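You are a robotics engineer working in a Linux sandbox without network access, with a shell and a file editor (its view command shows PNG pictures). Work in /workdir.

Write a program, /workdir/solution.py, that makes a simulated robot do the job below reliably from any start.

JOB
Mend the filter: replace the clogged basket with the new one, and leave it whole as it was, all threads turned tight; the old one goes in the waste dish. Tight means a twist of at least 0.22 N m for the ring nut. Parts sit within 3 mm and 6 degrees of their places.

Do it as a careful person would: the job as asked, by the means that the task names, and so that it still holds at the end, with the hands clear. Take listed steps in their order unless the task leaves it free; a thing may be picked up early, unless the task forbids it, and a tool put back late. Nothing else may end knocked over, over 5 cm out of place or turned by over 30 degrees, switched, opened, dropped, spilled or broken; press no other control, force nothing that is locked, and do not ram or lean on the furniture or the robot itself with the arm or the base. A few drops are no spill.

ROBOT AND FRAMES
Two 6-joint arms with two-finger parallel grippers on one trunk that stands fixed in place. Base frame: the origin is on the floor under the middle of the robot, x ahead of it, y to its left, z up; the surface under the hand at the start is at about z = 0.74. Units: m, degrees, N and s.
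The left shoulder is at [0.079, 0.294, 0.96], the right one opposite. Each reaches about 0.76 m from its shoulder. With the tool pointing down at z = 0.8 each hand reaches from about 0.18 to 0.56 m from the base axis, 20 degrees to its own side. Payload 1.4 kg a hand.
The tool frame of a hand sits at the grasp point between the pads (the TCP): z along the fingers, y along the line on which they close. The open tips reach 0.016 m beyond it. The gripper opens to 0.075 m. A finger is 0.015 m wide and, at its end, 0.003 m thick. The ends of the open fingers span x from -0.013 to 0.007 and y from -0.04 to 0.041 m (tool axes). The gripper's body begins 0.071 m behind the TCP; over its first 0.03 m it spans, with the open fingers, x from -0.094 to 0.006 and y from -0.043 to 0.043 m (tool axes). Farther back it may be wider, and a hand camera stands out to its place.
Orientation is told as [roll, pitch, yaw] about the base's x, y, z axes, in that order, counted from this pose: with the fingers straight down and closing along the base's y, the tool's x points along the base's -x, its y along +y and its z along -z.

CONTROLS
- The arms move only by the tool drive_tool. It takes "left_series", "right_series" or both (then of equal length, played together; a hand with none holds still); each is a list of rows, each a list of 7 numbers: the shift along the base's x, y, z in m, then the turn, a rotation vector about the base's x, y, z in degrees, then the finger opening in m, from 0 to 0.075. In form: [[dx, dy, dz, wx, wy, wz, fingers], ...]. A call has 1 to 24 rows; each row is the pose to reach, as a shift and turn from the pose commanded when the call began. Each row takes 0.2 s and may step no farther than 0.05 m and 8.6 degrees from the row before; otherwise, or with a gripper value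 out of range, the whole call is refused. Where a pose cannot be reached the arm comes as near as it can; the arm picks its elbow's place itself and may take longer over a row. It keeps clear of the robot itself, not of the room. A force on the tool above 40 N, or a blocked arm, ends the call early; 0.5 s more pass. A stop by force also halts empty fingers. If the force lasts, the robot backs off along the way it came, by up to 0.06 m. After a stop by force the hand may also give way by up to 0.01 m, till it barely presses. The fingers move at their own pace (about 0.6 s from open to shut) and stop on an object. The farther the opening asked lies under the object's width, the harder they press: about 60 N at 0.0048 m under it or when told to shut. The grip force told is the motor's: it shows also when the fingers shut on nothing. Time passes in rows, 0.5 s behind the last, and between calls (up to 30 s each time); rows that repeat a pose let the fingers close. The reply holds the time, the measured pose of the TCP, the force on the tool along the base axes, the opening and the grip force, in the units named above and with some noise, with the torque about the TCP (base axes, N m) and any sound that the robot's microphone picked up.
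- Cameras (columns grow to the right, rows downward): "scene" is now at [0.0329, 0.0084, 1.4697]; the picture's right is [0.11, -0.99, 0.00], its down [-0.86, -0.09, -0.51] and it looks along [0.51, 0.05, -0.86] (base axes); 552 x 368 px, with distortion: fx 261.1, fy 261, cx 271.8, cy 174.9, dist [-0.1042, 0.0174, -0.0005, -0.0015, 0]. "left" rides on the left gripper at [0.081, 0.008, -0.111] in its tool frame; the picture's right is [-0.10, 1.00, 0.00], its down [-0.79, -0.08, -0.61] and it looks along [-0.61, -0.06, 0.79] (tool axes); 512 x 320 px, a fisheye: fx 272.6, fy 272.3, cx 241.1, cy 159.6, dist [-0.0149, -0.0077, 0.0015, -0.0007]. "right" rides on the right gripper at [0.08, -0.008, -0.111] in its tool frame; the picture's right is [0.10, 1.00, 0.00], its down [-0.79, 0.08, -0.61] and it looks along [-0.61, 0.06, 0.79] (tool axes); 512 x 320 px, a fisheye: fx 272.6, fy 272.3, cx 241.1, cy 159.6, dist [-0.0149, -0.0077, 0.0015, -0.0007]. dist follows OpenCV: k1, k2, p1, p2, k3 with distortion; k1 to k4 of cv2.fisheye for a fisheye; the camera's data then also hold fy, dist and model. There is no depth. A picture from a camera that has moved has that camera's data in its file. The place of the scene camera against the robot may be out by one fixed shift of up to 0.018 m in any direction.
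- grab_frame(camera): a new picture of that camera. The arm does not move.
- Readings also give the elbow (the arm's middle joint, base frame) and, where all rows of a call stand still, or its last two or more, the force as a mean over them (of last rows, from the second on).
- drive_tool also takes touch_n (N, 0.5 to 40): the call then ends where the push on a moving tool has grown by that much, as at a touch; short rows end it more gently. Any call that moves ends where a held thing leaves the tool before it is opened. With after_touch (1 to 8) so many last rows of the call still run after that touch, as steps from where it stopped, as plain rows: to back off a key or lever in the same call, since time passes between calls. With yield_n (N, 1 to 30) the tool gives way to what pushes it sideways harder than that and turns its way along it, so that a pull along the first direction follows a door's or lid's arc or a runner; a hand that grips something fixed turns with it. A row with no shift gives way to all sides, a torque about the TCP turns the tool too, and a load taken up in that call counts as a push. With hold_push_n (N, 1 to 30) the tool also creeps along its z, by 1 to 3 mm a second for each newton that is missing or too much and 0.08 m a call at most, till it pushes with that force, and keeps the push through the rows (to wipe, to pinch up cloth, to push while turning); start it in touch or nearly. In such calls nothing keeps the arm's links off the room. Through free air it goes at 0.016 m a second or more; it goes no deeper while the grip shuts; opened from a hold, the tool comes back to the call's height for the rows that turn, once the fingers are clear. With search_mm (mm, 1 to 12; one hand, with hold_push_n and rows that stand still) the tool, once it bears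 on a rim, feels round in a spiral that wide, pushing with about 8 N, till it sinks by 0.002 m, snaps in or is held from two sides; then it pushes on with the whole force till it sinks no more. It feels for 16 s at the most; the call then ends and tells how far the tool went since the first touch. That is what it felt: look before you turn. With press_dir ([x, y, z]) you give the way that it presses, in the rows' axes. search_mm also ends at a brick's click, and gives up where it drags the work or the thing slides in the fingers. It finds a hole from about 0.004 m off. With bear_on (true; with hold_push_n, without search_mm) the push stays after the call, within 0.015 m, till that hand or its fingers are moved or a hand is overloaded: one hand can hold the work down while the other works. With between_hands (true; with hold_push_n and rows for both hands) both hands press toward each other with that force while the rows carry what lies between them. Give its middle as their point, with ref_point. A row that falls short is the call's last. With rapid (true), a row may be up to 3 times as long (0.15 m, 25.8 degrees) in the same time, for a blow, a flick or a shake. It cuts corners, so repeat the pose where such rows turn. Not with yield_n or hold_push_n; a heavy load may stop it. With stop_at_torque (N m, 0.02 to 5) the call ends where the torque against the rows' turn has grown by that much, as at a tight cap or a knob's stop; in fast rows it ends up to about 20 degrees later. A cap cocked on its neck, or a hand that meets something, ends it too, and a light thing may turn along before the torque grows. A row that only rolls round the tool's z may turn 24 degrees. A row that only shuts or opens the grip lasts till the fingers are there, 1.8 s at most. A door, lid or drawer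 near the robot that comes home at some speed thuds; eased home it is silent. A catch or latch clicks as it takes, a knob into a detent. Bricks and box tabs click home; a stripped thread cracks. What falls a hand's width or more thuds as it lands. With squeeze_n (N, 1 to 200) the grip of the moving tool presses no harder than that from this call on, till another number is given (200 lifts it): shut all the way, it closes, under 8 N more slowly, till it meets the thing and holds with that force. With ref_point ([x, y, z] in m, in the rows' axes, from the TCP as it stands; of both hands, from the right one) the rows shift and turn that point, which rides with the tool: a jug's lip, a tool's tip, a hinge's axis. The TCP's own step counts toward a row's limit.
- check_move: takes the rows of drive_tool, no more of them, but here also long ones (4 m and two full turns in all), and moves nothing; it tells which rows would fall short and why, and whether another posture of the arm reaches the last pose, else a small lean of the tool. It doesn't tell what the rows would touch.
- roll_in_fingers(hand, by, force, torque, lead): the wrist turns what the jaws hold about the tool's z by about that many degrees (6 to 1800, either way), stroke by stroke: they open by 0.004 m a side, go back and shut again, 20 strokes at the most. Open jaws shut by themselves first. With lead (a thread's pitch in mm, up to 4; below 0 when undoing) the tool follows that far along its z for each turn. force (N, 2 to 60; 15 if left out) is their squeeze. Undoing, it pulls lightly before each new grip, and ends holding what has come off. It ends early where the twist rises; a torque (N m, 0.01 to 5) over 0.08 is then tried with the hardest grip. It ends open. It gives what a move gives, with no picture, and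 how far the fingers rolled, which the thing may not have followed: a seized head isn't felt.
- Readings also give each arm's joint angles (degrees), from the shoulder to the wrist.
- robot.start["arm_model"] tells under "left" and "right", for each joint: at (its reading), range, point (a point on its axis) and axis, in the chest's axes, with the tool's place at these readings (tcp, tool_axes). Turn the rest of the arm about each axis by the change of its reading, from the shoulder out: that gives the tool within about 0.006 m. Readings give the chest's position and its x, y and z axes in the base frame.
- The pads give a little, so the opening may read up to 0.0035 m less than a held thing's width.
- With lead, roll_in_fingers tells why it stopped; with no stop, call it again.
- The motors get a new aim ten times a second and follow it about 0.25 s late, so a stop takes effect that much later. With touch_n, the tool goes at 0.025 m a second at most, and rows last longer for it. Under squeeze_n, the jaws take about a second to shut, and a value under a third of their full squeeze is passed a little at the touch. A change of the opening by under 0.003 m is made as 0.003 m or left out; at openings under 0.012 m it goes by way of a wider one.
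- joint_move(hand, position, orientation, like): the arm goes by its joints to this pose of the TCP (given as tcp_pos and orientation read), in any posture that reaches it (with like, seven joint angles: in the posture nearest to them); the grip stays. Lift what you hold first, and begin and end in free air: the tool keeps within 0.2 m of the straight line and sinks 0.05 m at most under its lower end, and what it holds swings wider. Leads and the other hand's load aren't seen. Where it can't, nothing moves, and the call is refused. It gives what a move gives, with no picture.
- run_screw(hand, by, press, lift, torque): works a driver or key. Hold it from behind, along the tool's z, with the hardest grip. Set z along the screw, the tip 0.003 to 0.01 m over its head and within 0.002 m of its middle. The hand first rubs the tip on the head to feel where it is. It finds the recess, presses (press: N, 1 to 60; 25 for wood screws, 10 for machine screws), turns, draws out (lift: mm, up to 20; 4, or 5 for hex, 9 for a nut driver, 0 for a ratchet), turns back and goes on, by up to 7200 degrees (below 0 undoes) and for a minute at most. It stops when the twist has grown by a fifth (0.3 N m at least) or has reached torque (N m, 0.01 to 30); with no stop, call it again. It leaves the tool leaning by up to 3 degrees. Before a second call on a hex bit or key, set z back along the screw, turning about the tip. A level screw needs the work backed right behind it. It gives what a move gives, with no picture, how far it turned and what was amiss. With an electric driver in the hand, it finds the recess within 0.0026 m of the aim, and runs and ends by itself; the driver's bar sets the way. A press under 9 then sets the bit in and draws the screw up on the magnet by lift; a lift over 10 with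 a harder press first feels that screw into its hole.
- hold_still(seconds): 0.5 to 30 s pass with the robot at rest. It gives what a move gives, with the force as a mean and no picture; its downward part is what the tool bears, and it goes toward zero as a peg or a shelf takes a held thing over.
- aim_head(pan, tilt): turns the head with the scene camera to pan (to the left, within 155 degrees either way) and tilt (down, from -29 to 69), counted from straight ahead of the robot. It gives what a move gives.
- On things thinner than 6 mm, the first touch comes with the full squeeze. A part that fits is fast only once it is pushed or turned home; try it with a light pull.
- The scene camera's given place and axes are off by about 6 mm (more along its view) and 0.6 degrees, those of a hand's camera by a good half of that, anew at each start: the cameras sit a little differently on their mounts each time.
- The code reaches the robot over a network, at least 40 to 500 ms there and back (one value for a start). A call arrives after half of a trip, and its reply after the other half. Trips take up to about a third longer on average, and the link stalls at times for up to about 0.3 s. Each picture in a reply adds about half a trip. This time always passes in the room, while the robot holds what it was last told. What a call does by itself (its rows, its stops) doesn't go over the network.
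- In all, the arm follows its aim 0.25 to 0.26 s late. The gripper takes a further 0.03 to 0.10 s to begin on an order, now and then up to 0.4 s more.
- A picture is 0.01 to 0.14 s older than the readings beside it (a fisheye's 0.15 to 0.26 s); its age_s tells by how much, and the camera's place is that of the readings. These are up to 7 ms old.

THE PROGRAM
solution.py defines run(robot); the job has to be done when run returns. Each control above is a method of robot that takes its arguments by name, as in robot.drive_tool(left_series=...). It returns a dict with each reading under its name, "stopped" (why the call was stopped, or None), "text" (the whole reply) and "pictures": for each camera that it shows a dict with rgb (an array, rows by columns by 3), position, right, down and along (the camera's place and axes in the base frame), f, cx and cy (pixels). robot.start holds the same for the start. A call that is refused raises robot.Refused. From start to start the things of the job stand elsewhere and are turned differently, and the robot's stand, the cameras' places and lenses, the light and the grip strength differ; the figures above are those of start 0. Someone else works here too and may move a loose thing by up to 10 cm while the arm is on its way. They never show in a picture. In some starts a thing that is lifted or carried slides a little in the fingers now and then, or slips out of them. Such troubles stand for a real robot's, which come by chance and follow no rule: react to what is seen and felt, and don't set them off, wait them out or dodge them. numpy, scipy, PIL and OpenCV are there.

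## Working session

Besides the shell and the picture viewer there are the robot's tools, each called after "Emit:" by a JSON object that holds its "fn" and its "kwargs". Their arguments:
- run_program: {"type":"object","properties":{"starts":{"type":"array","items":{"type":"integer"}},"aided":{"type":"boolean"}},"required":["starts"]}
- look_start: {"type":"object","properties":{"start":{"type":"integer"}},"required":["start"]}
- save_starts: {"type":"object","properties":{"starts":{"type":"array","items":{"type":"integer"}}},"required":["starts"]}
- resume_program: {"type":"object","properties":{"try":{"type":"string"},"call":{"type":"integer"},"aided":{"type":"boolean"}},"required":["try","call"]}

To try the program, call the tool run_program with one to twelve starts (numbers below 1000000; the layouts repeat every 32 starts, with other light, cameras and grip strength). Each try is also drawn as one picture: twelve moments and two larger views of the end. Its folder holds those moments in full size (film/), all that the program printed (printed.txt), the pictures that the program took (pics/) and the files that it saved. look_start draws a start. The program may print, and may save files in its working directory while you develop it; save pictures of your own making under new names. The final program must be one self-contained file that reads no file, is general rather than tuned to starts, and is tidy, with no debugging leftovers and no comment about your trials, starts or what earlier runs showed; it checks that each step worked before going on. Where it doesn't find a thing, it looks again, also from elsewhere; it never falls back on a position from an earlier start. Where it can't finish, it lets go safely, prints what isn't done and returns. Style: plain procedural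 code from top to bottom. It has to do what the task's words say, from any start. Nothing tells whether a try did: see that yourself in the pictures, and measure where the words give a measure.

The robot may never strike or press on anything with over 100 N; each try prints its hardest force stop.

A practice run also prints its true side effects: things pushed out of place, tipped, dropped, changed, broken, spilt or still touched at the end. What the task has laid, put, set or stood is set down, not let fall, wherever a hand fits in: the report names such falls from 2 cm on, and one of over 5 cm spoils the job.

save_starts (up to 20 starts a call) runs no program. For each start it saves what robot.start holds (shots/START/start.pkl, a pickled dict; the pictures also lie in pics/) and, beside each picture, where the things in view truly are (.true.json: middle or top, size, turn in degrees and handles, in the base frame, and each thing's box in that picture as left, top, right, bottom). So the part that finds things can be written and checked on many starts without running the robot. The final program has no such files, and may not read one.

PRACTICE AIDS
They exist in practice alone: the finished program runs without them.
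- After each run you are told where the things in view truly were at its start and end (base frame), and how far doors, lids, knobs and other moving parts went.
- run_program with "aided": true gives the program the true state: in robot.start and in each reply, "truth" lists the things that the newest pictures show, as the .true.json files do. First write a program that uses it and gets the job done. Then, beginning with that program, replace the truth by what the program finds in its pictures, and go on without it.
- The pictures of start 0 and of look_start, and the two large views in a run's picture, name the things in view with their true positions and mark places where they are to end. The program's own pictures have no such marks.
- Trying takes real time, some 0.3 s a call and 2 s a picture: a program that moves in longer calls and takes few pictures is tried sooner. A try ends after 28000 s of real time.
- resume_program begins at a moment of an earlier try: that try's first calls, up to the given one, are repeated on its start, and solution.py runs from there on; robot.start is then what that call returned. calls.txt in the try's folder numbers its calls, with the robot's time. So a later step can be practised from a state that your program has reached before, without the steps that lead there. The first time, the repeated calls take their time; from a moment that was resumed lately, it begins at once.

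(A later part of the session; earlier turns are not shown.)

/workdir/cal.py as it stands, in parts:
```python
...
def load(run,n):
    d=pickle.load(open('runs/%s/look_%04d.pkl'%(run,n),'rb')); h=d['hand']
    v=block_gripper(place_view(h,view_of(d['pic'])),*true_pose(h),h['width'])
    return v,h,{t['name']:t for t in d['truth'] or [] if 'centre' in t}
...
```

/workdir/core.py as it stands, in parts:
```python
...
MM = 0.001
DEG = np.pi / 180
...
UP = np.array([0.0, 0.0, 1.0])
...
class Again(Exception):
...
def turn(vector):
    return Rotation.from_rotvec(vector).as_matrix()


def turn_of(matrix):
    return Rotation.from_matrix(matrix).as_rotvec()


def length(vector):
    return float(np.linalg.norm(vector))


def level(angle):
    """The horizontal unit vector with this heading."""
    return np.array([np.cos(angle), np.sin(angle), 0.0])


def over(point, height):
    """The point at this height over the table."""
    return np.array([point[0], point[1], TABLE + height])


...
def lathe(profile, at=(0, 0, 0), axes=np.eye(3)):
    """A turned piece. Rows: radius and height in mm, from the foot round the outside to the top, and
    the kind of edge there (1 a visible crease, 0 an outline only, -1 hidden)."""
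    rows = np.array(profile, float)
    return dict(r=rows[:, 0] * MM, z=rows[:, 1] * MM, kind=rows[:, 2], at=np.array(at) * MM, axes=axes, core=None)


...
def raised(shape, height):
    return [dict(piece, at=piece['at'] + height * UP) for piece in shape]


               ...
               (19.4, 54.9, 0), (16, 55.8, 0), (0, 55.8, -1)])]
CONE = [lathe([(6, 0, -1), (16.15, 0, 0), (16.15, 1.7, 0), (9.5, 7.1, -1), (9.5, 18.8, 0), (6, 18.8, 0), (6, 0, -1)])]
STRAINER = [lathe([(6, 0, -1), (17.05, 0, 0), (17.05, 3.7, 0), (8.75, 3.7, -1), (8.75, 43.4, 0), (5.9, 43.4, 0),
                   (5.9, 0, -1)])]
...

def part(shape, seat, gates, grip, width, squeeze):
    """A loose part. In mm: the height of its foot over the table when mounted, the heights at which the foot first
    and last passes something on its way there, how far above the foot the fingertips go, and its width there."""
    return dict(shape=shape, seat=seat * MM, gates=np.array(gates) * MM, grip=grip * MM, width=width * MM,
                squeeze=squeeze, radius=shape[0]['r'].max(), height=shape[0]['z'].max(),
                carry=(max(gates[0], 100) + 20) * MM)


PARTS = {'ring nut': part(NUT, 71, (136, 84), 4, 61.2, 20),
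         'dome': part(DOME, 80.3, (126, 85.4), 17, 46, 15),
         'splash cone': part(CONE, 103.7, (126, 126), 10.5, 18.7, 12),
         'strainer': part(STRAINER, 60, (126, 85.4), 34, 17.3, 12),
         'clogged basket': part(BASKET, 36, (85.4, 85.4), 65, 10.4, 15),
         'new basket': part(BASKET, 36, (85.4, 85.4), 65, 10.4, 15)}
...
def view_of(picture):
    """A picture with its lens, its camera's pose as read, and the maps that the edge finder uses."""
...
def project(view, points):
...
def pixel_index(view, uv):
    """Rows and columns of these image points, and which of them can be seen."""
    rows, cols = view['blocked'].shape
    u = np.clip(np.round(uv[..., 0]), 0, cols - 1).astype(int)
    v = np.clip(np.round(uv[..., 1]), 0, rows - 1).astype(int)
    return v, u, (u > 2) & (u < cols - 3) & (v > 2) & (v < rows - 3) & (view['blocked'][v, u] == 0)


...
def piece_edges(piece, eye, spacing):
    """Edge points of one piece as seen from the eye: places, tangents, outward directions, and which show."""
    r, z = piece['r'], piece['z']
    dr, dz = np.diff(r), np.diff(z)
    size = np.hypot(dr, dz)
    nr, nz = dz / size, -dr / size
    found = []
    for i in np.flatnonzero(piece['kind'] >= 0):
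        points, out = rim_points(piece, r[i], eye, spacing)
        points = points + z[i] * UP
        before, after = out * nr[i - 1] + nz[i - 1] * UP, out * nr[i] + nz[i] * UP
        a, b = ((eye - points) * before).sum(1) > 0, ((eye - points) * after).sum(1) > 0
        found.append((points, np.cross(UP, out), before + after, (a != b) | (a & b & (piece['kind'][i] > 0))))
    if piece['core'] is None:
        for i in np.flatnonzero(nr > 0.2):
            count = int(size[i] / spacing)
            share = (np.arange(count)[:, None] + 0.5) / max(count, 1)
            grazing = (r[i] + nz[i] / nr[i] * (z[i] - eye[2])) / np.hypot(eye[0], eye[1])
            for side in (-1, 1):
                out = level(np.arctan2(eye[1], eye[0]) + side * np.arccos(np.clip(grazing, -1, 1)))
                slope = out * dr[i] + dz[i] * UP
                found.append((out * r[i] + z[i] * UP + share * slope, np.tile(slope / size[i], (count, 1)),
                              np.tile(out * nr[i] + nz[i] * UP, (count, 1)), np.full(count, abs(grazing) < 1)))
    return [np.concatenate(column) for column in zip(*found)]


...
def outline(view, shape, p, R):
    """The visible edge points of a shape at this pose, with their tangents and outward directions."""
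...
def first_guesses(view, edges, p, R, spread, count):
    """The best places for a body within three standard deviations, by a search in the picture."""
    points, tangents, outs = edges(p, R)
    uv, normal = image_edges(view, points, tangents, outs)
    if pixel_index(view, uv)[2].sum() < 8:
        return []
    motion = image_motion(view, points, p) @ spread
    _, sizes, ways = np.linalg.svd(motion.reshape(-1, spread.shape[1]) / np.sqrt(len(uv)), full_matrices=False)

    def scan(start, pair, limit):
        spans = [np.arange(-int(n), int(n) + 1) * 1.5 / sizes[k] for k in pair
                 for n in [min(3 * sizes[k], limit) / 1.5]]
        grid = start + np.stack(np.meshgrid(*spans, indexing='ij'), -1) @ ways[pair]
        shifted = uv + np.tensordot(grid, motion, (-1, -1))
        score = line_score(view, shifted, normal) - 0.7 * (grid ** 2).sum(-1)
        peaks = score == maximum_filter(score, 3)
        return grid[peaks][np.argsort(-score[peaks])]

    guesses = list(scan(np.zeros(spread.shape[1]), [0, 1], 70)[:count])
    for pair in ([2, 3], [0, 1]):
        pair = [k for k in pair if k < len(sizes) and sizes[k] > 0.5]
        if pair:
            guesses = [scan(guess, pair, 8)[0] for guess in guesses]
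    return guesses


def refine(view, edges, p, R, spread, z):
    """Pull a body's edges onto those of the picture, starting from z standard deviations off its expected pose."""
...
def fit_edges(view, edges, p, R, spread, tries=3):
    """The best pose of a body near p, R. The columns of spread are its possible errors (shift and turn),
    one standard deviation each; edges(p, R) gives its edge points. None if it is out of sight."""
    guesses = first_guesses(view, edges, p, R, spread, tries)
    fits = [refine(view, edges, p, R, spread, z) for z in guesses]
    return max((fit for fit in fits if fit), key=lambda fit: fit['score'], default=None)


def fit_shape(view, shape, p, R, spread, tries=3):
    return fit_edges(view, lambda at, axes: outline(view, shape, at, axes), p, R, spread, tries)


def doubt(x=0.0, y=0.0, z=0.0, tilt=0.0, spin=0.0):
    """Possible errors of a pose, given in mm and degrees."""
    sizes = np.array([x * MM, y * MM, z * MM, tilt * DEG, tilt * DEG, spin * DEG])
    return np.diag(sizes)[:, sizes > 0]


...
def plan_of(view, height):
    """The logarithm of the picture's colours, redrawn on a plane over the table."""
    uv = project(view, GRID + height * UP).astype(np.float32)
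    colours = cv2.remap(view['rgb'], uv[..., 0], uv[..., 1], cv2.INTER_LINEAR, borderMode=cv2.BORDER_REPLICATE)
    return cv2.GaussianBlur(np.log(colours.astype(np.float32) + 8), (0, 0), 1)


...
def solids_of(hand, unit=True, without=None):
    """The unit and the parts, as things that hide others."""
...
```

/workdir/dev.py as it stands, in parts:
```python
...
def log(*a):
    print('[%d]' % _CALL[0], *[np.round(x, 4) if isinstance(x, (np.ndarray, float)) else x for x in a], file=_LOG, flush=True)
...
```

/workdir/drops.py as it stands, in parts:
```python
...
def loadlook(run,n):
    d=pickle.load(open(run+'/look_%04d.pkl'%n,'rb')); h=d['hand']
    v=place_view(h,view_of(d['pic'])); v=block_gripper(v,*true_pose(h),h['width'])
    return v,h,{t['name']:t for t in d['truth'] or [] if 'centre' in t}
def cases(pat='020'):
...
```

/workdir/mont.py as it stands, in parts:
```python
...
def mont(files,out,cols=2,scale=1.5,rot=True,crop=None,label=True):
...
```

View /workdir/tmp/a.png

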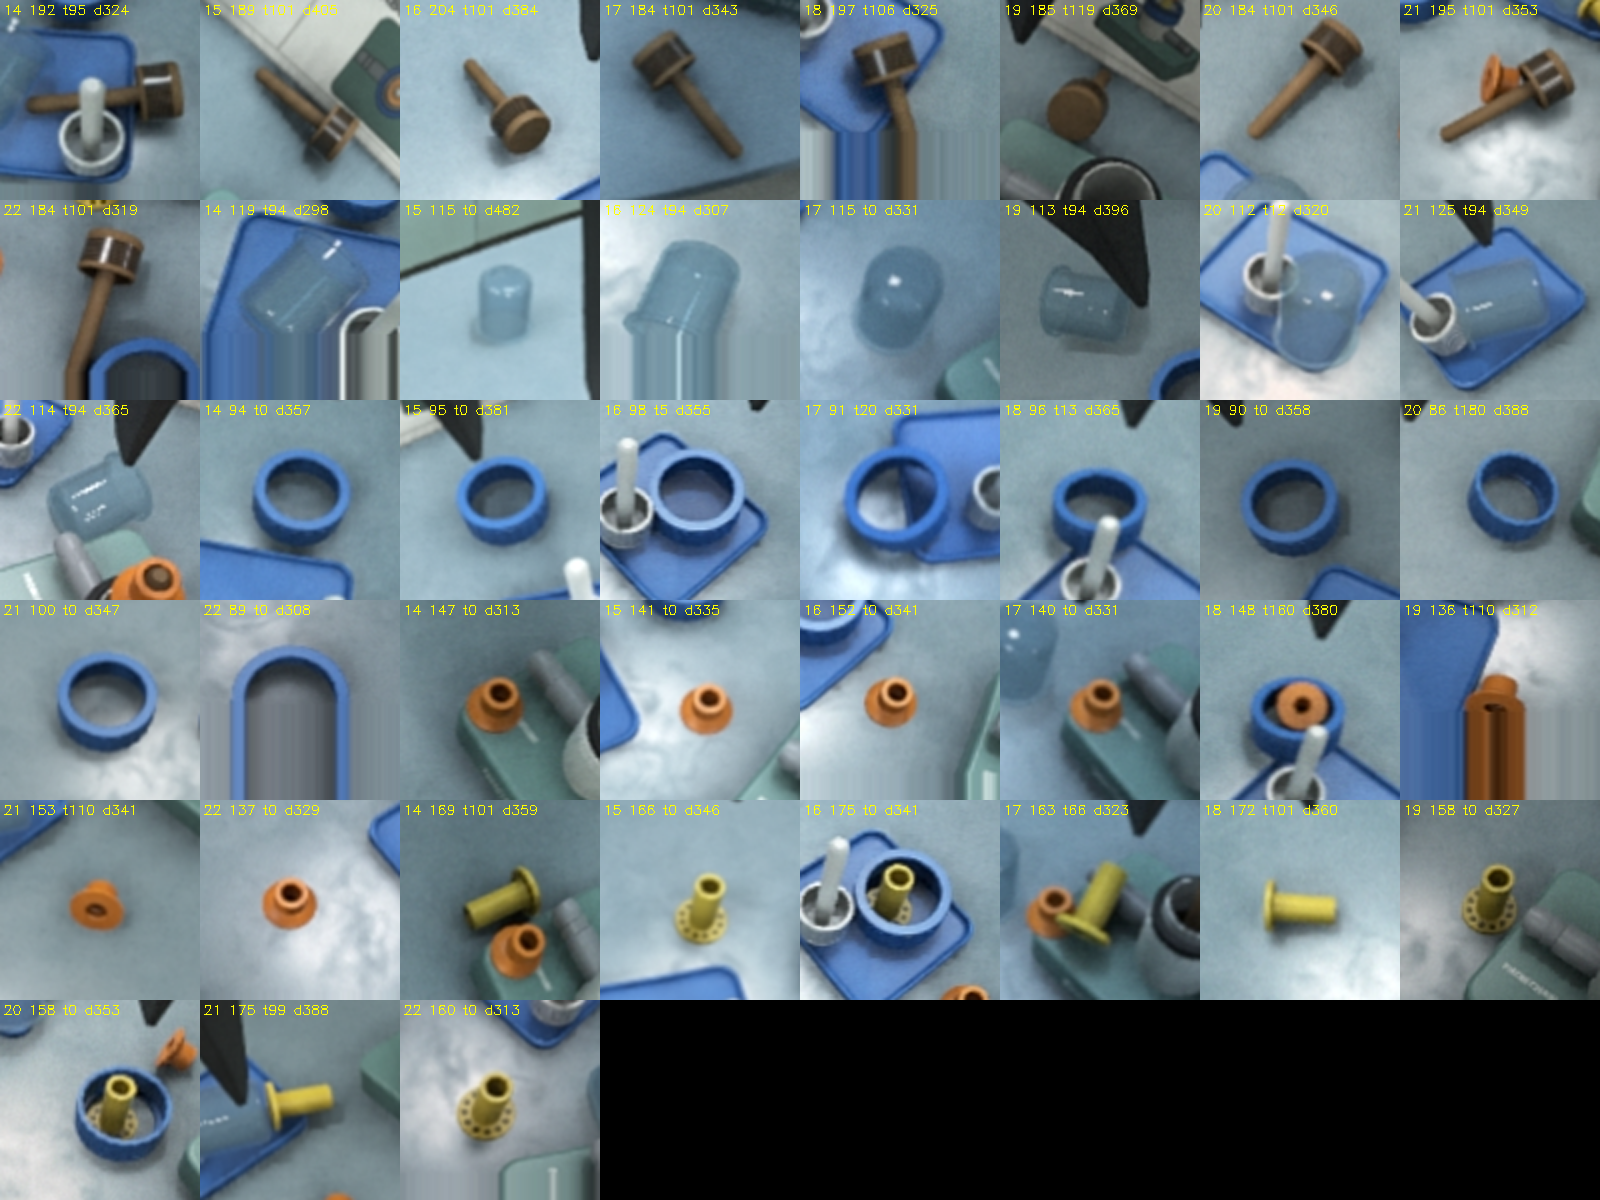

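```bash
cd /workdir && cp -r src tmp/src_v1 && python3 - <<'EOF'
import re
p='src/15_shapes.py'; s=open(p).read()
head,rest=s.split("PIPE = ",1); body,tail=rest.split("def part(",1)
body=re.sub(r", -1\)",", -2)",body)
s=head+"PIPE = "+body+"def part("+tail
s=s.replace("the kind of edge there (1 a visible crease, 0 an outline only, -1 hidden).","the kind of edge there (1 a crease, 0 an outline only, -1 an outline from below only, -2 hidden).")
s=s.replace("NUT = [lathe([(27, 0, -2), (31, 0, 0), (31, 21.8, 0), (30.5, 22.3, 0), (23.9, 22.3, 0), (23.9, 19, -2), (27, 19, -2),","NUT = [lathe([(27, 0, -1), (31, 0, 0), (31, 21.8, 0), (30.5, 22.3, 0), (23.9, 22.3, 0), (23.9, 19, -1), (27, 19, -2),")
s=s.replace("CONE = [lathe([(6, 0, -2),","CONE = [lathe([(6, 0, -1),").replace("STRAINER = [lathe([(6, 0, -2),","STRAINER = [lathe([(6, 0, -1),")
s=s.replace("(5.9, 0, -2)])]","(6, 0, -2)])]")
open(p,'w').write(s)
p='src/20_vision.py'; s=open(p).read()
s=s.replace("np.flatnonzero(piece['kind'] >= 0)","np.flatnonzero(piece['kind'] >= (0 if eye[2] > 0 else -1))")
s=s.replace('''    """The best places for a body within three standard deviations, by a search in the picture."""''','''    """The best places for a body within three standard deviations, with their scores, by a search in the picture."""''')
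s=s.replace("""        return grid[peaks][np.argsort(-score[peaks])]

    guesses = list(scan(np.zeros(spread.shape[1]), [0, 1], 70)[:count])
""","""        return sorted(zip(score[peaks], grid[peaks]), key=lambda guess: -guess[0])

    guesses = scan(np.zeros(spread.shape[1]), [0, 1], 70)[:count]
""")
s=s.replace("guesses = [scan(guess, pair, 8)[0] for guess in guesses]","guesses = [scan(z, pair, 8)[0] for _, z in guesses]")
s=s.replace("fits = [refine(view, edges, p, R, spread, z) for z in guesses]","fits = [refine(view, edges, p, R, spread, z) for _, z in guesses]")
open(p,'w').write(s)
EOF
sed -n 18,40p src/15_shapes.py
cat > new1.py <<'EOF'
def axes_along(axis):
    """The axes of a part whose own axis points this way."""
    return turn(np.arctan2(axis[1], axis[0]) * UP) @ turn([0, np.arccos(np.clip(axis[2], -1, 1)), 0])


def directions(step):
    """Unit vectors all round, about this far apart."""
    return [np.sin(lean) * level(heading) + np.cos(lean) * UP for lean in np.linspace(0, np.pi, int(np.pi / step) + 2)
            for heading in np.linspace(0, 2 * np.pi, int(2 * np.pi * np.sin(lean) / step) + 1, endpoint=False)]


def lowest(piece, axis):
    """How far above its origin the lowest point of a turned piece lies."""
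    return (piece['z'] * axis[2] - piece['r'] * np.hypot(axis[0], axis[1])).min()


def search_poses(views, part, spot, floors):
    """The fit of a part that lies in any way near a spot, on one of these floors; None unless two views agree."""
    shape = raised(part['shape'], -part['height'] / 2)
    size = np.hypot(part['radius'], part['height'] / 2)
    guesses = []
    for axis in directions(0.009 / size):
        for floor in floors:
            p, R = over(spot, floor - lowest(shape[0], axis)), axes_along(axis)
            for score, z in first_guesses(views[0], lambda at, axes: outline(views[0], shape, at, axes), p, R, doubt(13, 13), 1):
                guesses.append((score, p + 13 * MM * np.r_[z, 0], R))
    results, tried = [], []
    for _, p, R in sorted(guesses, key=lambda guess: -guess[0]):
        if len(tried) == 16:
            break
        if any(length(p - at) < 0.012 and length(R[:, 2] - axis) < 0.3 for at, axis in tried):
            continue
        tried.append((p, R[:, 2]))
        fits = []
        for view, error in zip(views * 2, (4, 7, 3, 3)):
            fit = fit_shape(view, shape, p, R, doubt(error, error, error, 4, 4), 2)
            if not fit:
                break
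            p, R = fit['p'], fit['R']
            fits.append(fit)
        else:
            results.append(dict(p=p - part['height'] / 2 * R[:, 2], R=R, score=fits[2]['score'] + fits[3]['score'],
                                match=min(fits[2]['match'], fits[3]['match']), fits=fits))
    return sorted(results, key=lambda r: -r['score'])
EOF
./mk; cat > t17.py <<'EOF'
import sys,time,pickle
from drops import *
import core
exec(open('new1.py').read())
from showfits import overlay
C=pickle.load(open('tmp/cases.pkl','rb')); rng=np.random.default_rng(0); ims=[]
k0,kn=int(sys.argv[1]),int(sys.argv[2])
for ci,(run,name,ns,T) in enumerate(C):
    c=np.array(T['centre']); spot=c+np.r_[rng.normal(0,0.01,2),0]
    if ci%kn!=k0 or (len(sys.argv)>3 and name not in sys.argv[3:]): continue
    V=[]
    for n in ns:
        v,h,_=loadlook(run,n); v['solids']=solids_of(h,without=name)
        pts=c+0.03*np.array([[1,0,0],[-1,0,0],[0,1,0],[0,-1,0],[0,0,0]])
        V.append((-pixel_index(v,project(v,pts))[2].sum()+length(v['p']-c),n,v))
    V.sort(key=lambda e:e[0]); views=[V[0][2],V[1][2]]
    t0=time.time(); R=search_poses(views,PARTS[name],spot,(0.003,0.028))
    def d(r):
        m=r['p']+PARTS[name]['height']/2*r['R'][:,2]
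        return 'sc %.0f m %.2f tilt %3.0f d %s'%(r['score'],r['match'],np.arccos(r['R'][2,2])/DEG,np.round((m-c)*1e3))
    alt=[r for r in R if length(r['R'][:,2]-R[0]['R'][:,2])>0.4]
    print(run[-2:],'%-14s'%name,'T%3d'%T['tilt'],'%.0fs'%(time.time()-t0),d(R[0]) if R else None,'| alt',d(alt[0]) if alt else None,flush=True)
EOF
(python3 t17.py 0 2 > tmp/o0.txt 2>&1 &  python3 t17.py 1 2 > tmp/o1.txt 2>&1; wait); sort -k2,2 tmp/o0.txt tmp/o1.txt
```

```text
PIPE = [(0, -75.8, -2), (7.1, -75.8, 0), (9, -55, -2), (9, -26, -2)]
UNIT = [slab((160, 110), 14.8, [(10, 2.1, -2), (3.1, 2.1, 0), (0.9, 3, 0), (0, 5.2, 0), (0, 25.7, 0), (0.8, 27.5, 0),
                                (2.6, 28.3, 0), (14, 28.3, -2)]),
        lathe(PIPE, (0, 0, 44.2), turn([0, 90 * DEG, 0])),
        lathe(PIPE, (0, 0, 44.2), turn([0, -90 * DEG, 0])),
        lathe([(0, 32.4, -2), (26.65, 32.4, 1), (26.65, 73.5, -2), (26.2, 73.5, -2)]),
        lathe([(20.7, 73.5, -2), (26.2, 73.5, 1), (26.2, 79.9, 0), (20.7, 79.9, -2)]),
        lathe([(18.2, 79.9, -2), (20.7, 79.9, 1), (20.7, 85.4, 0), (18.2, 85.4, 0), (18.2, 36, -2), (0, 36, -2)])]
NUT = [lathe([(27, 0, -1), (31, 0, 0), (31, 21.8, 0), (30.5, 22.3, 0), (23.9, 22.3, 0), (23.9, 19, -1), (27, 19, -2),
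              (27, 0, -2)])]
DOME = [lathe([(21, 0, -2), (26.15, 0, 1), (26.15, 3.6, 0), (22.8, 3.6, -2), (22.8, 49.1, 0), (21.9, 52.5, 0),
               (19.4, 54.9, 0), (16, 55.8, 0), (0, 55.8, -2)])]
CONE = [lathe([(6, 0, -1), (16.15, 0, 0), (16.15, 1.7, 0), (9.5, 7.1, -2), (9.5, 18.8, 0), (6, 18.8, 0), (6, 0, -2)])]
STRAINER = [lathe([(6, 0, -1), (17.05, 0, 0), (17.05, 3.7, 0), (8.75, 3.7, -2), (8.75, 43.4, 0), (5.9, 43.4, 0),
                   (6, 0, -2)])]
BASKET = [lathe([(0, 0, -2), (17.1, 0, 0), (17.1, 23.3, 0), (14.5, 23.3, 0), (14.5, 3, -2), (5.3, 3, -2), (5.3, 85.2, 0),
                 (4.7, 87.5, 0), (3, 89.2, 0), (0.7, 89.8, 0), (0, 89.8, -2)])]
DISH = [slab((119.5, 100), 17.2, [(15, 4.3, -2), (1.8, 4.3, 0), (0, 25, 0), (15, 25, -2)])]


def part(shape, seat, gates, grip, width, squeeze):
14 clogged basket T 95 15s sc 130 m 0.88 tilt   1 d [-30.  -8.  40.] | alt sc 75 m 0.69 tilt  88 d [ 5. -1. -6.]
15 clogged basket T101 6s sc 85 m 0.82 tilt 100 d [ 3. -4. -8.] | alt sc 57 m 0.66 tilt  80 d [-7.  3.  3.]
16 clogged basket T101 8s sc 91 m 0.88 tilt 101 d [ 2.  8. -5.] | alt sc 42 m 0.46 tilt  46 d [-9. -6.  7.]
17 clogged basket T101 15s sc 119 m 0.90 tilt 102 d [ 1. -0. -4.] | alt sc 83 m 0.68 tilt  73 d [-10.   1.   4.]
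18 clogged basket T106 6s sc 96 m 0.81 tilt 102 d [  1.  -6. -13.] | alt sc 81 m 0.73 tilt  80 d [-7. -4. -4.]
19 clogged basket T119 7s sc 77 m 0.84 tilt 120 d [ 4.  7. -4.] | alt sc 53 m 0.63 tilt  62 d [34. -6. 16.]
20 clogged basket T101 14s sc 111 m 0.91 tilt  99 d [ 9. -9. -4.] | alt sc 72 m 0.62 tilt  63 d [ 14.  -9. -11.]
21 clogged basket T101 12s sc 108 m 0.79 tilt 101 d [-0. -1. -4.] | alt sc 56 m 0.49 tilt  29 d [16.  4. -6.]
22 clogged basket T101 9s sc 117 m 0.85 tilt  99 d [-2.  5. -3.] | alt sc 66 m 0.66 tilt  74 d [-9.  4. 11.]
14 dome           T 94 8s sc 56 m 0.67 tilt  92 d [ 1.  6. -1.] | alt sc 37 m 0.45 tilt 161 d [-14.  10.  14.]
15 dome           T  0 3s sc 50 m 0.77 tilt  16 d [ 8.  4. -7.] | alt sc 39 m 0.52 tilt  89 d [-4. -6.  5.]
16 dome           T 94 11s sc 100 m 0.63 tilt  91 d [ 2.  8. -3.] | alt sc 47 m 0.58 tilt  92 d [-1. 10. -6.]
17 dome           T  0 12s sc 64 m 0.69 tilt   0 d [-0.  1. -1.] | alt sc 31 m 0.47 tilt  32 d [ -1.   1. -16.]
19 dome           T 94 4s sc 58 m 0.87 tilt  91 d [-0. 11. -4.] | alt sc 42 m 0.54 tilt  81 d [ 5. 16. -3.]
20 dome           T 12 10s sc 51 m 0.52 tilt 163 d [-1. -8. -0.] | alt sc 49 m 0.44 tilt 114 d [-21.  21.  24.]
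21 dome           T 94 6s sc 63 m 0.72 tilt  96 d [ 3. -2. -3.] | alt sc 62 m 0.55 tilt  58 d [-9. -4. -4.]
22 dome           T 94 5s sc 58 m 0.77 tilt  91 d [-2.  4. -3.] | alt sc 53 m 0.55 tilt  75 d [ 1.  1. -1.]
14 ring nut       T  0 7s sc 109 m 0.98 tilt   0 d [ 3.  4. -4.] | alt sc 86 m 0.56 tilt 137 d [ 4.  4. -5.]
15 ring nut       T  0 6s sc 102 m 0.99 tilt   0 d [ 3. -5. -5.] | alt sc 87 m 0.71 tilt 170 d [ 4. -4. -6.]
16 ring nut       T  5 7s sc 82 m 0.67 tilt 167 d [ 1.  9. -4.] | alt sc 62 m 0.53 tilt 136 d [-6.  4. -3.]
17 ring nut       T 20 8s sc 108 m 0.67 tilt 151 d [-1.  1. -1.] | alt sc 100 m 0.90 tilt  21 d [ 1.  2. -2.]
18 ring nut       T 13 5s sc 97 m 0.94 tilt  13 d [-3. -0. -9.] | alt sc 71 m 0.62 tilt 166 d [ -2.  -1. -11.]
19 ring nut       T  0 5s sc 110 m 0.98 tilt   1 d [ 1.  8. -2.] | alt sc 96 m 0.72 tilt 170 d [ 0.  8. -3.]
20 ring nut       T180 4s sc 104 m 0.81 tilt 180 d [ 4. -8.  2.] | alt sc 67 m 0.75 tilt   3 d [ 11. -19. -14.]
21 ring nut       T  0 7s sc 112 m 0.97 tilt   1 d [ 5. -0. -5.] | alt sc 105 m 0.70 tilt 168 d [ 5. -1. -6.]
22 ring nut       T  0 6s sc 107 m 0.96 tilt   1 d [-2.  6. -2.] | alt sc 97 m 0.60 tilt 169 d [-3.  5. -2.]
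14 splash cone    T  0 2s sc 52 m 0.90 tilt   0 d [-3.  2. -1.] | alt sc 41 m 0.65 tilt 169 d [  1.   0. -19.]
15 splash cone    T  0 3s sc 60 m 0.85 tilt   2 d [ 3. -3. -6.] | alt sc 32 m 0.65 tilt 178 d [-7. -1. -9.]
16 splash cone    T  0 2s sc 62 m 0.84 tilt   1 d [-0.  6. -3.] | alt sc 34 m 0.66 tilt 152 d [-8.  7. -3.]
17 splash cone    T  0 2s sc 59 m 0.84 tilt   2 d [-2.  4.  0.] | alt sc 41 m 0.62 tilt 173 d [  2.  -0. -20.]
18 splash cone    T160 2s sc 33 m 0.57 tilt 128 d [-3. -4. -1.] | alt sc 32 m 0.74 tilt 136 d [-8.  2.  4.]
19 splash cone    T110 3s sc 71 m 0.89 tilt 111 d [ 1.  3. -2.] | alt sc 38 m 0.56 tilt  35 d [  4.   1. -10.]
21 splash cone    T110 3s sc 67 m 0.91 tilt 111 d [ 3.  1. -7.] | alt sc 27 m 0.48 tilt 162 d [-2.  0. -3.]
22 splash cone    T  0 2s sc 67 m 0.90 tilt   2 d [-4.  6. -3.] | alt sc 47 m 0.71 tilt 178 d [ -8.   6. -13.]
14 strainer       T101 3s sc 64 m 0.74 tilt 101 d [ 0. -0. -5.] | alt sc 46 m 0.65 tilt  52 d [ 1. -0. -5.]
15 strainer       T  0 5s sc 64 m 0.82 tilt   4 d [  8.  -4. -17.] | alt sc 29 m 0.37 tilt 111 d [ -8. -14.  10.]
16 strainer       T  0 4s sc 47 m 0.66 tilt   2 d [ 1.  9. -3.] | alt sc 41 m 0.55 tilt 133 d [7. 8. 2.]
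17 strainer       T 66 4s sc 73 m 0.79 tilt  63 d [ 4. -4. -8.] | alt sc 36 m 0.52 tilt  36 d [  8.  25. -23.]
18 strainer       T101 3s sc 55 m 0.72 tilt 105 d [-4. -1. -3.] | alt sc 42 m 0.58 tilt  65 d [-7. -5.  0.]
19 strainer       T  0 5s sc 91 m 0.93 tilt   0 d [-0.  8. -1.] | alt sc 40 m 0.56 tilt  58 d [  3.   4. -13.]
20 strainer       T  0 4s sc 62 m 0.72 tilt   1 d [ 2. -8.  0.] | alt sc 42 m 0.61 tilt  40 d [ 18. -15.  -3.]
21 strainer       T 99 3s sc 76 m 0.87 tilt 100 d [ 2. -1. -3.] | alt sc 37 m 0.58 tilt  82 d [-1. -3. -0.]
22 strainer       T  0 5s sc 82 m 0.76 tilt   2 d [-3.  5. -3.] | alt sc 20 m 0.40 tilt 169 d [-23.   9.  19.]
```

```bash
cd /workdir && cat > t18.py <<'EOF'
import sys,pickle
from drops import *
ims=[]
for s in sys.argv[2:]:
    run='runs/020_start%s'%s
    a=view_of(pickle.load(open(run+'/scene_first.pkl','rb'))['pic']); b=view_of(pickle.load(open(run+'/scene_%s.pkl'%sys.argv[1],'rb'))['pic'])
    d=plan_of(b,0.02)-plan_of(a,0.02); print(s,np.median(d,(0,1)),length(a['p']-b['p']),length(turn_of(a['R']@b['R'].T))/DEG); d-=np.median(d,(0,1))
    tint=d-d.mean(2,keepdims=True)
    m=np.linalg.norm(cv2.GaussianBlur(d+3*tint,(0,0),1),axis=2)
    im=cv2.applyColorMap(np.clip(m*255,0,255).astype(np.uint8),cv2.COLORMAP_JET)[::-1,::-1]
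    pl=np.clip(np.exp(plan_of(b,0.02))-8,0,255).astype(np.uint8)[::-1,::-1,::-1]
    ims+= [cv2.resize(x,None,fx=1.25,fy=1.25) for x in (pl,im)]
mont(ims,'tmp/a.png',4,1,rot=False)
EOF
python3 t18.py splash_cone 13 14 15 16 17 18 19 20 21 22
```

```text
13 [0.01082206 0.01059651 0.01034737] 0.0 0.0
14 [0.00745869 0.00708699 0.00703812] 0.0 0.0028354329827639264
15 [0.00538158 0.00507236 0.00489545] 0.0 0.0
16 [-0.00016165 -0.00020623 -0.00035119] 0.0 0.0028362404154041658
17 [-0.00224471 -0.00228333 -0.00224805] 0.0 0.0
18 [0.00109577 0.00105953 0.00092459] 0.0 0.0
19 [0.00584841 0.0056572  0.00552225] 0.0 0.0016884796912581203
20 [0.00293851 0.00258803 0.00240183] 0.0 0.0023637966413311263
21 [0.00175476 0.00161552 0.001513  ] 0.0 0.002835389890870627
22 [0.001724   0.00160289 0.00152946] 0.0 0.0028504268244027436
```

View /workdir/tmp/a.png

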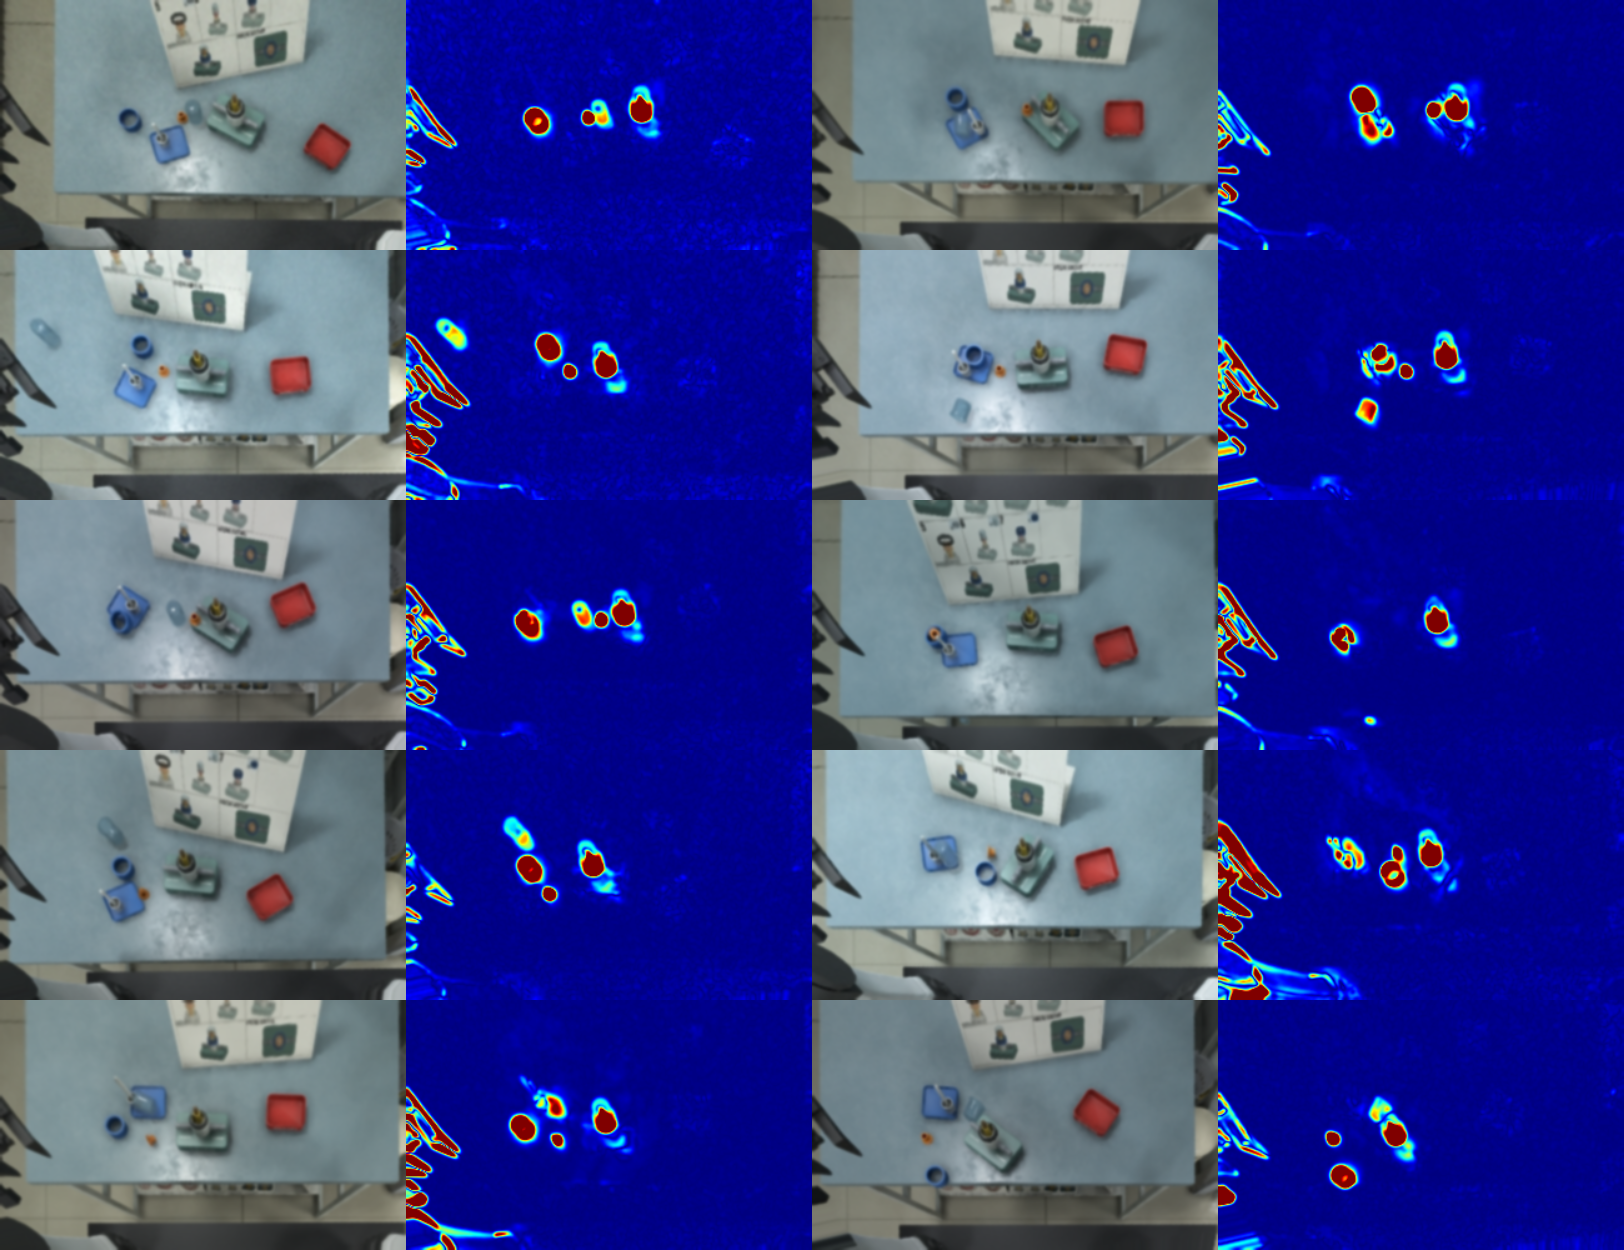

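```bash
cd /workdir && python3 - <<'EOF'
import glob,pickle,collections,re,numpy as np
S=collections.defaultdict(list)
for run in sorted(glob.glob('runs/01[6-9]_start*')):
    by=collections.defaultdict(list)
    for l in open(run+'/log.txt'):
        m=re.match(r'\[(\d+)\]\s+fit (1 match ([\d.]+) n (\d+)|None)',l)
        if m: by[int(m.group(1))].append((float(m.group(3) or 0),int(m.group(4) or 0)))
    for n,F in by.items():
        try: h=pickle.load(open(run+'/look_%04d.pkl'%n,'rb'))['hand']
        except Exception: continue
        if h['held'] and len(F)>=2: S[h['held']['name']].append((max(F[0][0],F[1][0]),F[0][1],run[5:],n))
for k,v in S.items():
    v.sort(); print(k,len(v),'median',v[len(v)//2][0],v[:6])
EOF
grep -h SEATED runs/01[6-9]*/log.txt | awk '{print $3,$4,$(NF-1)-$NF, $(NF-1)}' | sort | awk '{k=$1; if($NF=="None") n[k]++; c[k]++; if(!(k in lo)||$(NF-1)<lo[k])lo[k]=$(NF-1); if($(NF-1)>hi[k])hi[k]=$(NF-1)} END{for(k in c) print k,c[k],n[k],lo[k],hi[k]}'
```

```text
ring nut 78 median 0.91 [(0.83, 106, '019_start42', 408), (0.84, 100, '017_start3', 394), (0.84, 107, '019_start40', 442), (0.84, 142, '017_start9', 89), (0.85, 108, '019_start43', 402), (0.85, 149, '017_start24', 369)]
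dome 77 median 0.81 [(0.44, 123, '019_start49', 97), (0.68, 108, '019_start40', 387), (0.69, 116, '017_start24', 109), (0.71, 116, '017_start24', 342), (0.72, 105, '019_start42', 107), (0.72, 109, '019_start40', 385)]
splash cone 64 median 0.91 [(0.75, 80, '017_start9', 134), (0.78, 82, '017_start9', 137), (0.8, 81, '017_start9', 306), (0.8, 84, '019_start46', 132), (0.81, 86, '019_start46', 344), (0.83, 81, '019_start46', 136)]
strainer 80 median 0.88 [(0.76, 107, '017_start9', 277), (0.77, 109, '017_start9', 268), (0.8, 98, '017_start0', 140), (0.8, 109, '017_start9', 154), (0.81, 114, '019_start32', 142), (0.82, 102, '019_start42', 274)]
clogged basket 41 median 0.82 [(0.77, 139, '019_start42', 199), (0.77, 143, '019_start45', 203), (0.79, 141, '017_start0', 159), (0.79, 141, '019_start40', 190), (0.79, 148, '019_start46', 174), (0.79, 150, '019_start43', 190)]
new basket 30 median 0.83 [(0.73, 153, '017_start24', 214), (0.75, 146, '019_start40', 246), (0.76, 144, '017_start9', 231), (0.76, 155, '019_start43', 214), (0.76, 155, '019_start43', 216), (0.78, 145, '019_start40', 248)]
strainer 15  -0.6762 0.164
new 15  -1.3106 1.3574
ring 14  -0.6251 
dome 14  -4.4845 
splash 14  -0.2198 0.4883
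```

```bash
cd /workdir && cat > t19.py <<'EOF'
import sys,glob,pickle,numpy as np
run,name,lo,hi=sys.argv[1],sys.argv[2],int(sys.argv[3]),int(sys.argv[4])
for f in sorted(glob.glob('runs/%s/look_*.pkl'%run)):
    n=int(f[-8:-4])
    if lo<=n<=hi:
        d=pickle.load(open(f,'rb'))
        print(n,[t['centre'] for t in d['truth'] or [] if t['name']==name],end='; ')
print()
EOF
python3 t19.py 019_start32 'filter dome' 200 312; python3 t19.py 019_start40 'filter dome' 250 362; python3 t19.py 019_start42 'splash cone' 200 300; python3 -c "
import pickle
for n in (93,97,120,150): d=pickle.load(open('runs/020_start13/look_%04d.pkl'%n,'rb')) if __import__('os').path.exists('runs/020_start13/look_%04d.pkl'%n) else None; print(n, d and d['truth'] and [(t['name'],t.get('centre')) for t in d['truth']])
"; head -c 1500 runs/020_start13/printed.txt
```

```text
216 [[0.374, 0.48, 0.767]]; 221 [[0.374, 0.48, 0.767]]; 223 [[0.374, 0.48, 0.767]]; 235 [[0.374, 0.48, 0.767]]; 237 [[0.374, 0.48, 0.767]]; 249 [[0.374, 0.48, 0.767]]; 269 [[0.374, 0.48, 0.767]]; 274 [[0.374, 0.48, 0.767]]; 276 [[0.374, 0.48, 0.767]]; 286 [[0.374, 0.48, 0.767]]; 288 [[0.374, 0.48, 0.767]]; 304 [[0.374, 0.48, 0.767]]; 309 [[0.373, 0.425, 0.767]]; 312 [[0.373, 0.425, 0.767]]; 
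271 [[0.408, 0.545, 0.767]]; 276 [[0.408, 0.545, 0.767]]; 278 [[0.408, 0.545, 0.767]]; 283 [[0.408, 0.545, 0.767]]; 285 [[0.408, 0.545, 0.767]]; 297 [[0.408, 0.545, 0.767]]; 317 [[0.408, 0.545, 0.767]]; 322 [[0.408, 0.545, 0.767]]; 324 [[0.408, 0.545, 0.767]]; 330 [[0.408, 0.545, 0.767]]; 332 [[0.408, 0.545, 0.767]]; 336 [[0.408, 0.545, 0.767]]; 339 [[0.408, 0.545, 0.767]]; 354 [[0.408, 0.545, 0.767]]; 359 [[0.405, 0.611, 0.767]]; 362 [[0.405, 0.611, 0.767]]; 
213 [[0.411, 0.457, 0.75]]; 215 [[0.411, 0.457, 0.75]]; 223 [[0.411, 0.457, 0.75]]; 225 [[0.411, 0.457, 0.75]]; 247 [[0.411, 0.457, 0.75]]; 252 [[0.411, 0.457, 0.75]]; 254 [[0.411, 0.457, 0.75]]; 262 [[0.411, 0.457, 0.75]]; 264 [[0.411, 0.457, 0.75]]; 274 [[0.411, 0.457, 0.75]]; 291 [[0.411, 0.457, 0.75]]; 296 [[0.402, 0.377, 0.75]]; 299 [[0.402, 0.377, 0.75]]; 
93 []
97 []
120 []
150 None
```

```bash
cd /workdir && grep -A1 -E "SEATED dome" runs/01[6-9]*/log.txt | grep -v "^--" | paste - - | sed 's/runs.//g; s/.log.txt//g' | cut -c1-150; grep -E "SEATED new" runs/01[6-9]*/log.txt | cut -c1-100
```

```text
016_start23:[330] SEATED dome 80.3 79.6117 80.3	016_start23-[330]    truth dome [295. 188. 848.] -61.0 0
017_start24:[355] SEATED dome 80.3 79.8221 80.3	017_start24-[355]    truth dome [543. 264. 848.] -112.0 0
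017_start3:[367] SEATED dome 80.3 79.9098 80.3	017_start3-[367]    truth dome [502.  30. 848.] -99.0 0
017_start5:[333] SEATED dome 80.3 79.9127 80.3	017_start5-[333]    truth dome [488.  94. 848.] -82.0 0
017_start9:[363] SEATED dome 80.3 79.6383 80.3	017_start9-[363]    truth dome [509.  18. 848.] -111.0 0
019_start32:[351] SEATED dome 80.3 79.6658 80.3	019_start32-[351]    truth dome [410. 139. 848.] -38.0 0
019_start38:[357] SEATED dome 80.3 79.8414 80.3	019_start38-[357]    truth dome [486. 116. 848.] -108.0 0
019_start39:[345] SEATED dome 80.3 75.8155 80.3	019_start39-[345]    truth dome [540. 165. 848.] -118.0 0
019_start40:[416] SEATED dome 80.3 79.4992 80.3	019_start40-[416]    truth dome [511.  84. 848.] -95.0 0
019_start42:[381] SEATED dome 80.3 79.8437 80.3	019_start42-[381]    truth dome [443. 170. 848.] -81.0 0
019_start43:[367] SEATED dome 80.3 79.4873 80.3	019_start43-[367]    truth dome [535. 248. 848.] -131.0 0
019_start45:[370] SEATED dome 80.3 79.8771 80.3	019_start45-[370]    truth dome [496.  29. 848.] -113.0 0
019_start46:[413] SEATED dome 80.3 79.8474 80.3	019_start46-[413]    truth dome [507.  29. 848.] -140.0 0
019_start48:[376] SEATED dome 80.3 79.991 80.3	019_start48-[376]    truth dome [522.  68. 848.] -85.0 0
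runs/016_start23/log.txt:[211] SEATED new basket 36.0643 36.8319 36.0
runs/017_start0/log.txt:[203] SEATED new basket 36.4978 36.9091 36.0
runs/017_start24/log.txt:[238] SEATED new basket 36.7207 36.6511 36.0
runs/017_start3/log.txt:[251] SEATED new basket 36.0 37.198 36.0
runs/017_start5/log.txt:[218] SEATED new basket 36.2103 36.8195 36.0
runs/017_start9/log.txt:[254] SEATED new basket 37.2717 37.3574 36.0
runs/019_start32/log.txt:[216] SEATED new basket 36.3806 36.8344 36.0
runs/019_start38/log.txt:[238] SEATED new basket 36.3222 36.9443 36.0
runs/019_start39/log.txt:[226] SEATED new basket 36.247 35.084 36.0
runs/019_start40/log.txt:[271] SEATED new basket 36.1427 34.6894 36.0
runs/019_start42/log.txt:[247] SEATED new basket 36.0 36.864 36.0
runs/019_start43/log.txt:[239] SEATED new basket 36.5379 36.9688 36.0
runs/019_start45/log.txt:[249] SEATED new basket 36.4006 37.058 36.0
runs/019_start46/log.txt:[277] SEATED new basket 36.7285 37.255 36.0
runs/019_start48/log.txt:[258] SEATED new basket 36.4236 37.2404 36.0
```

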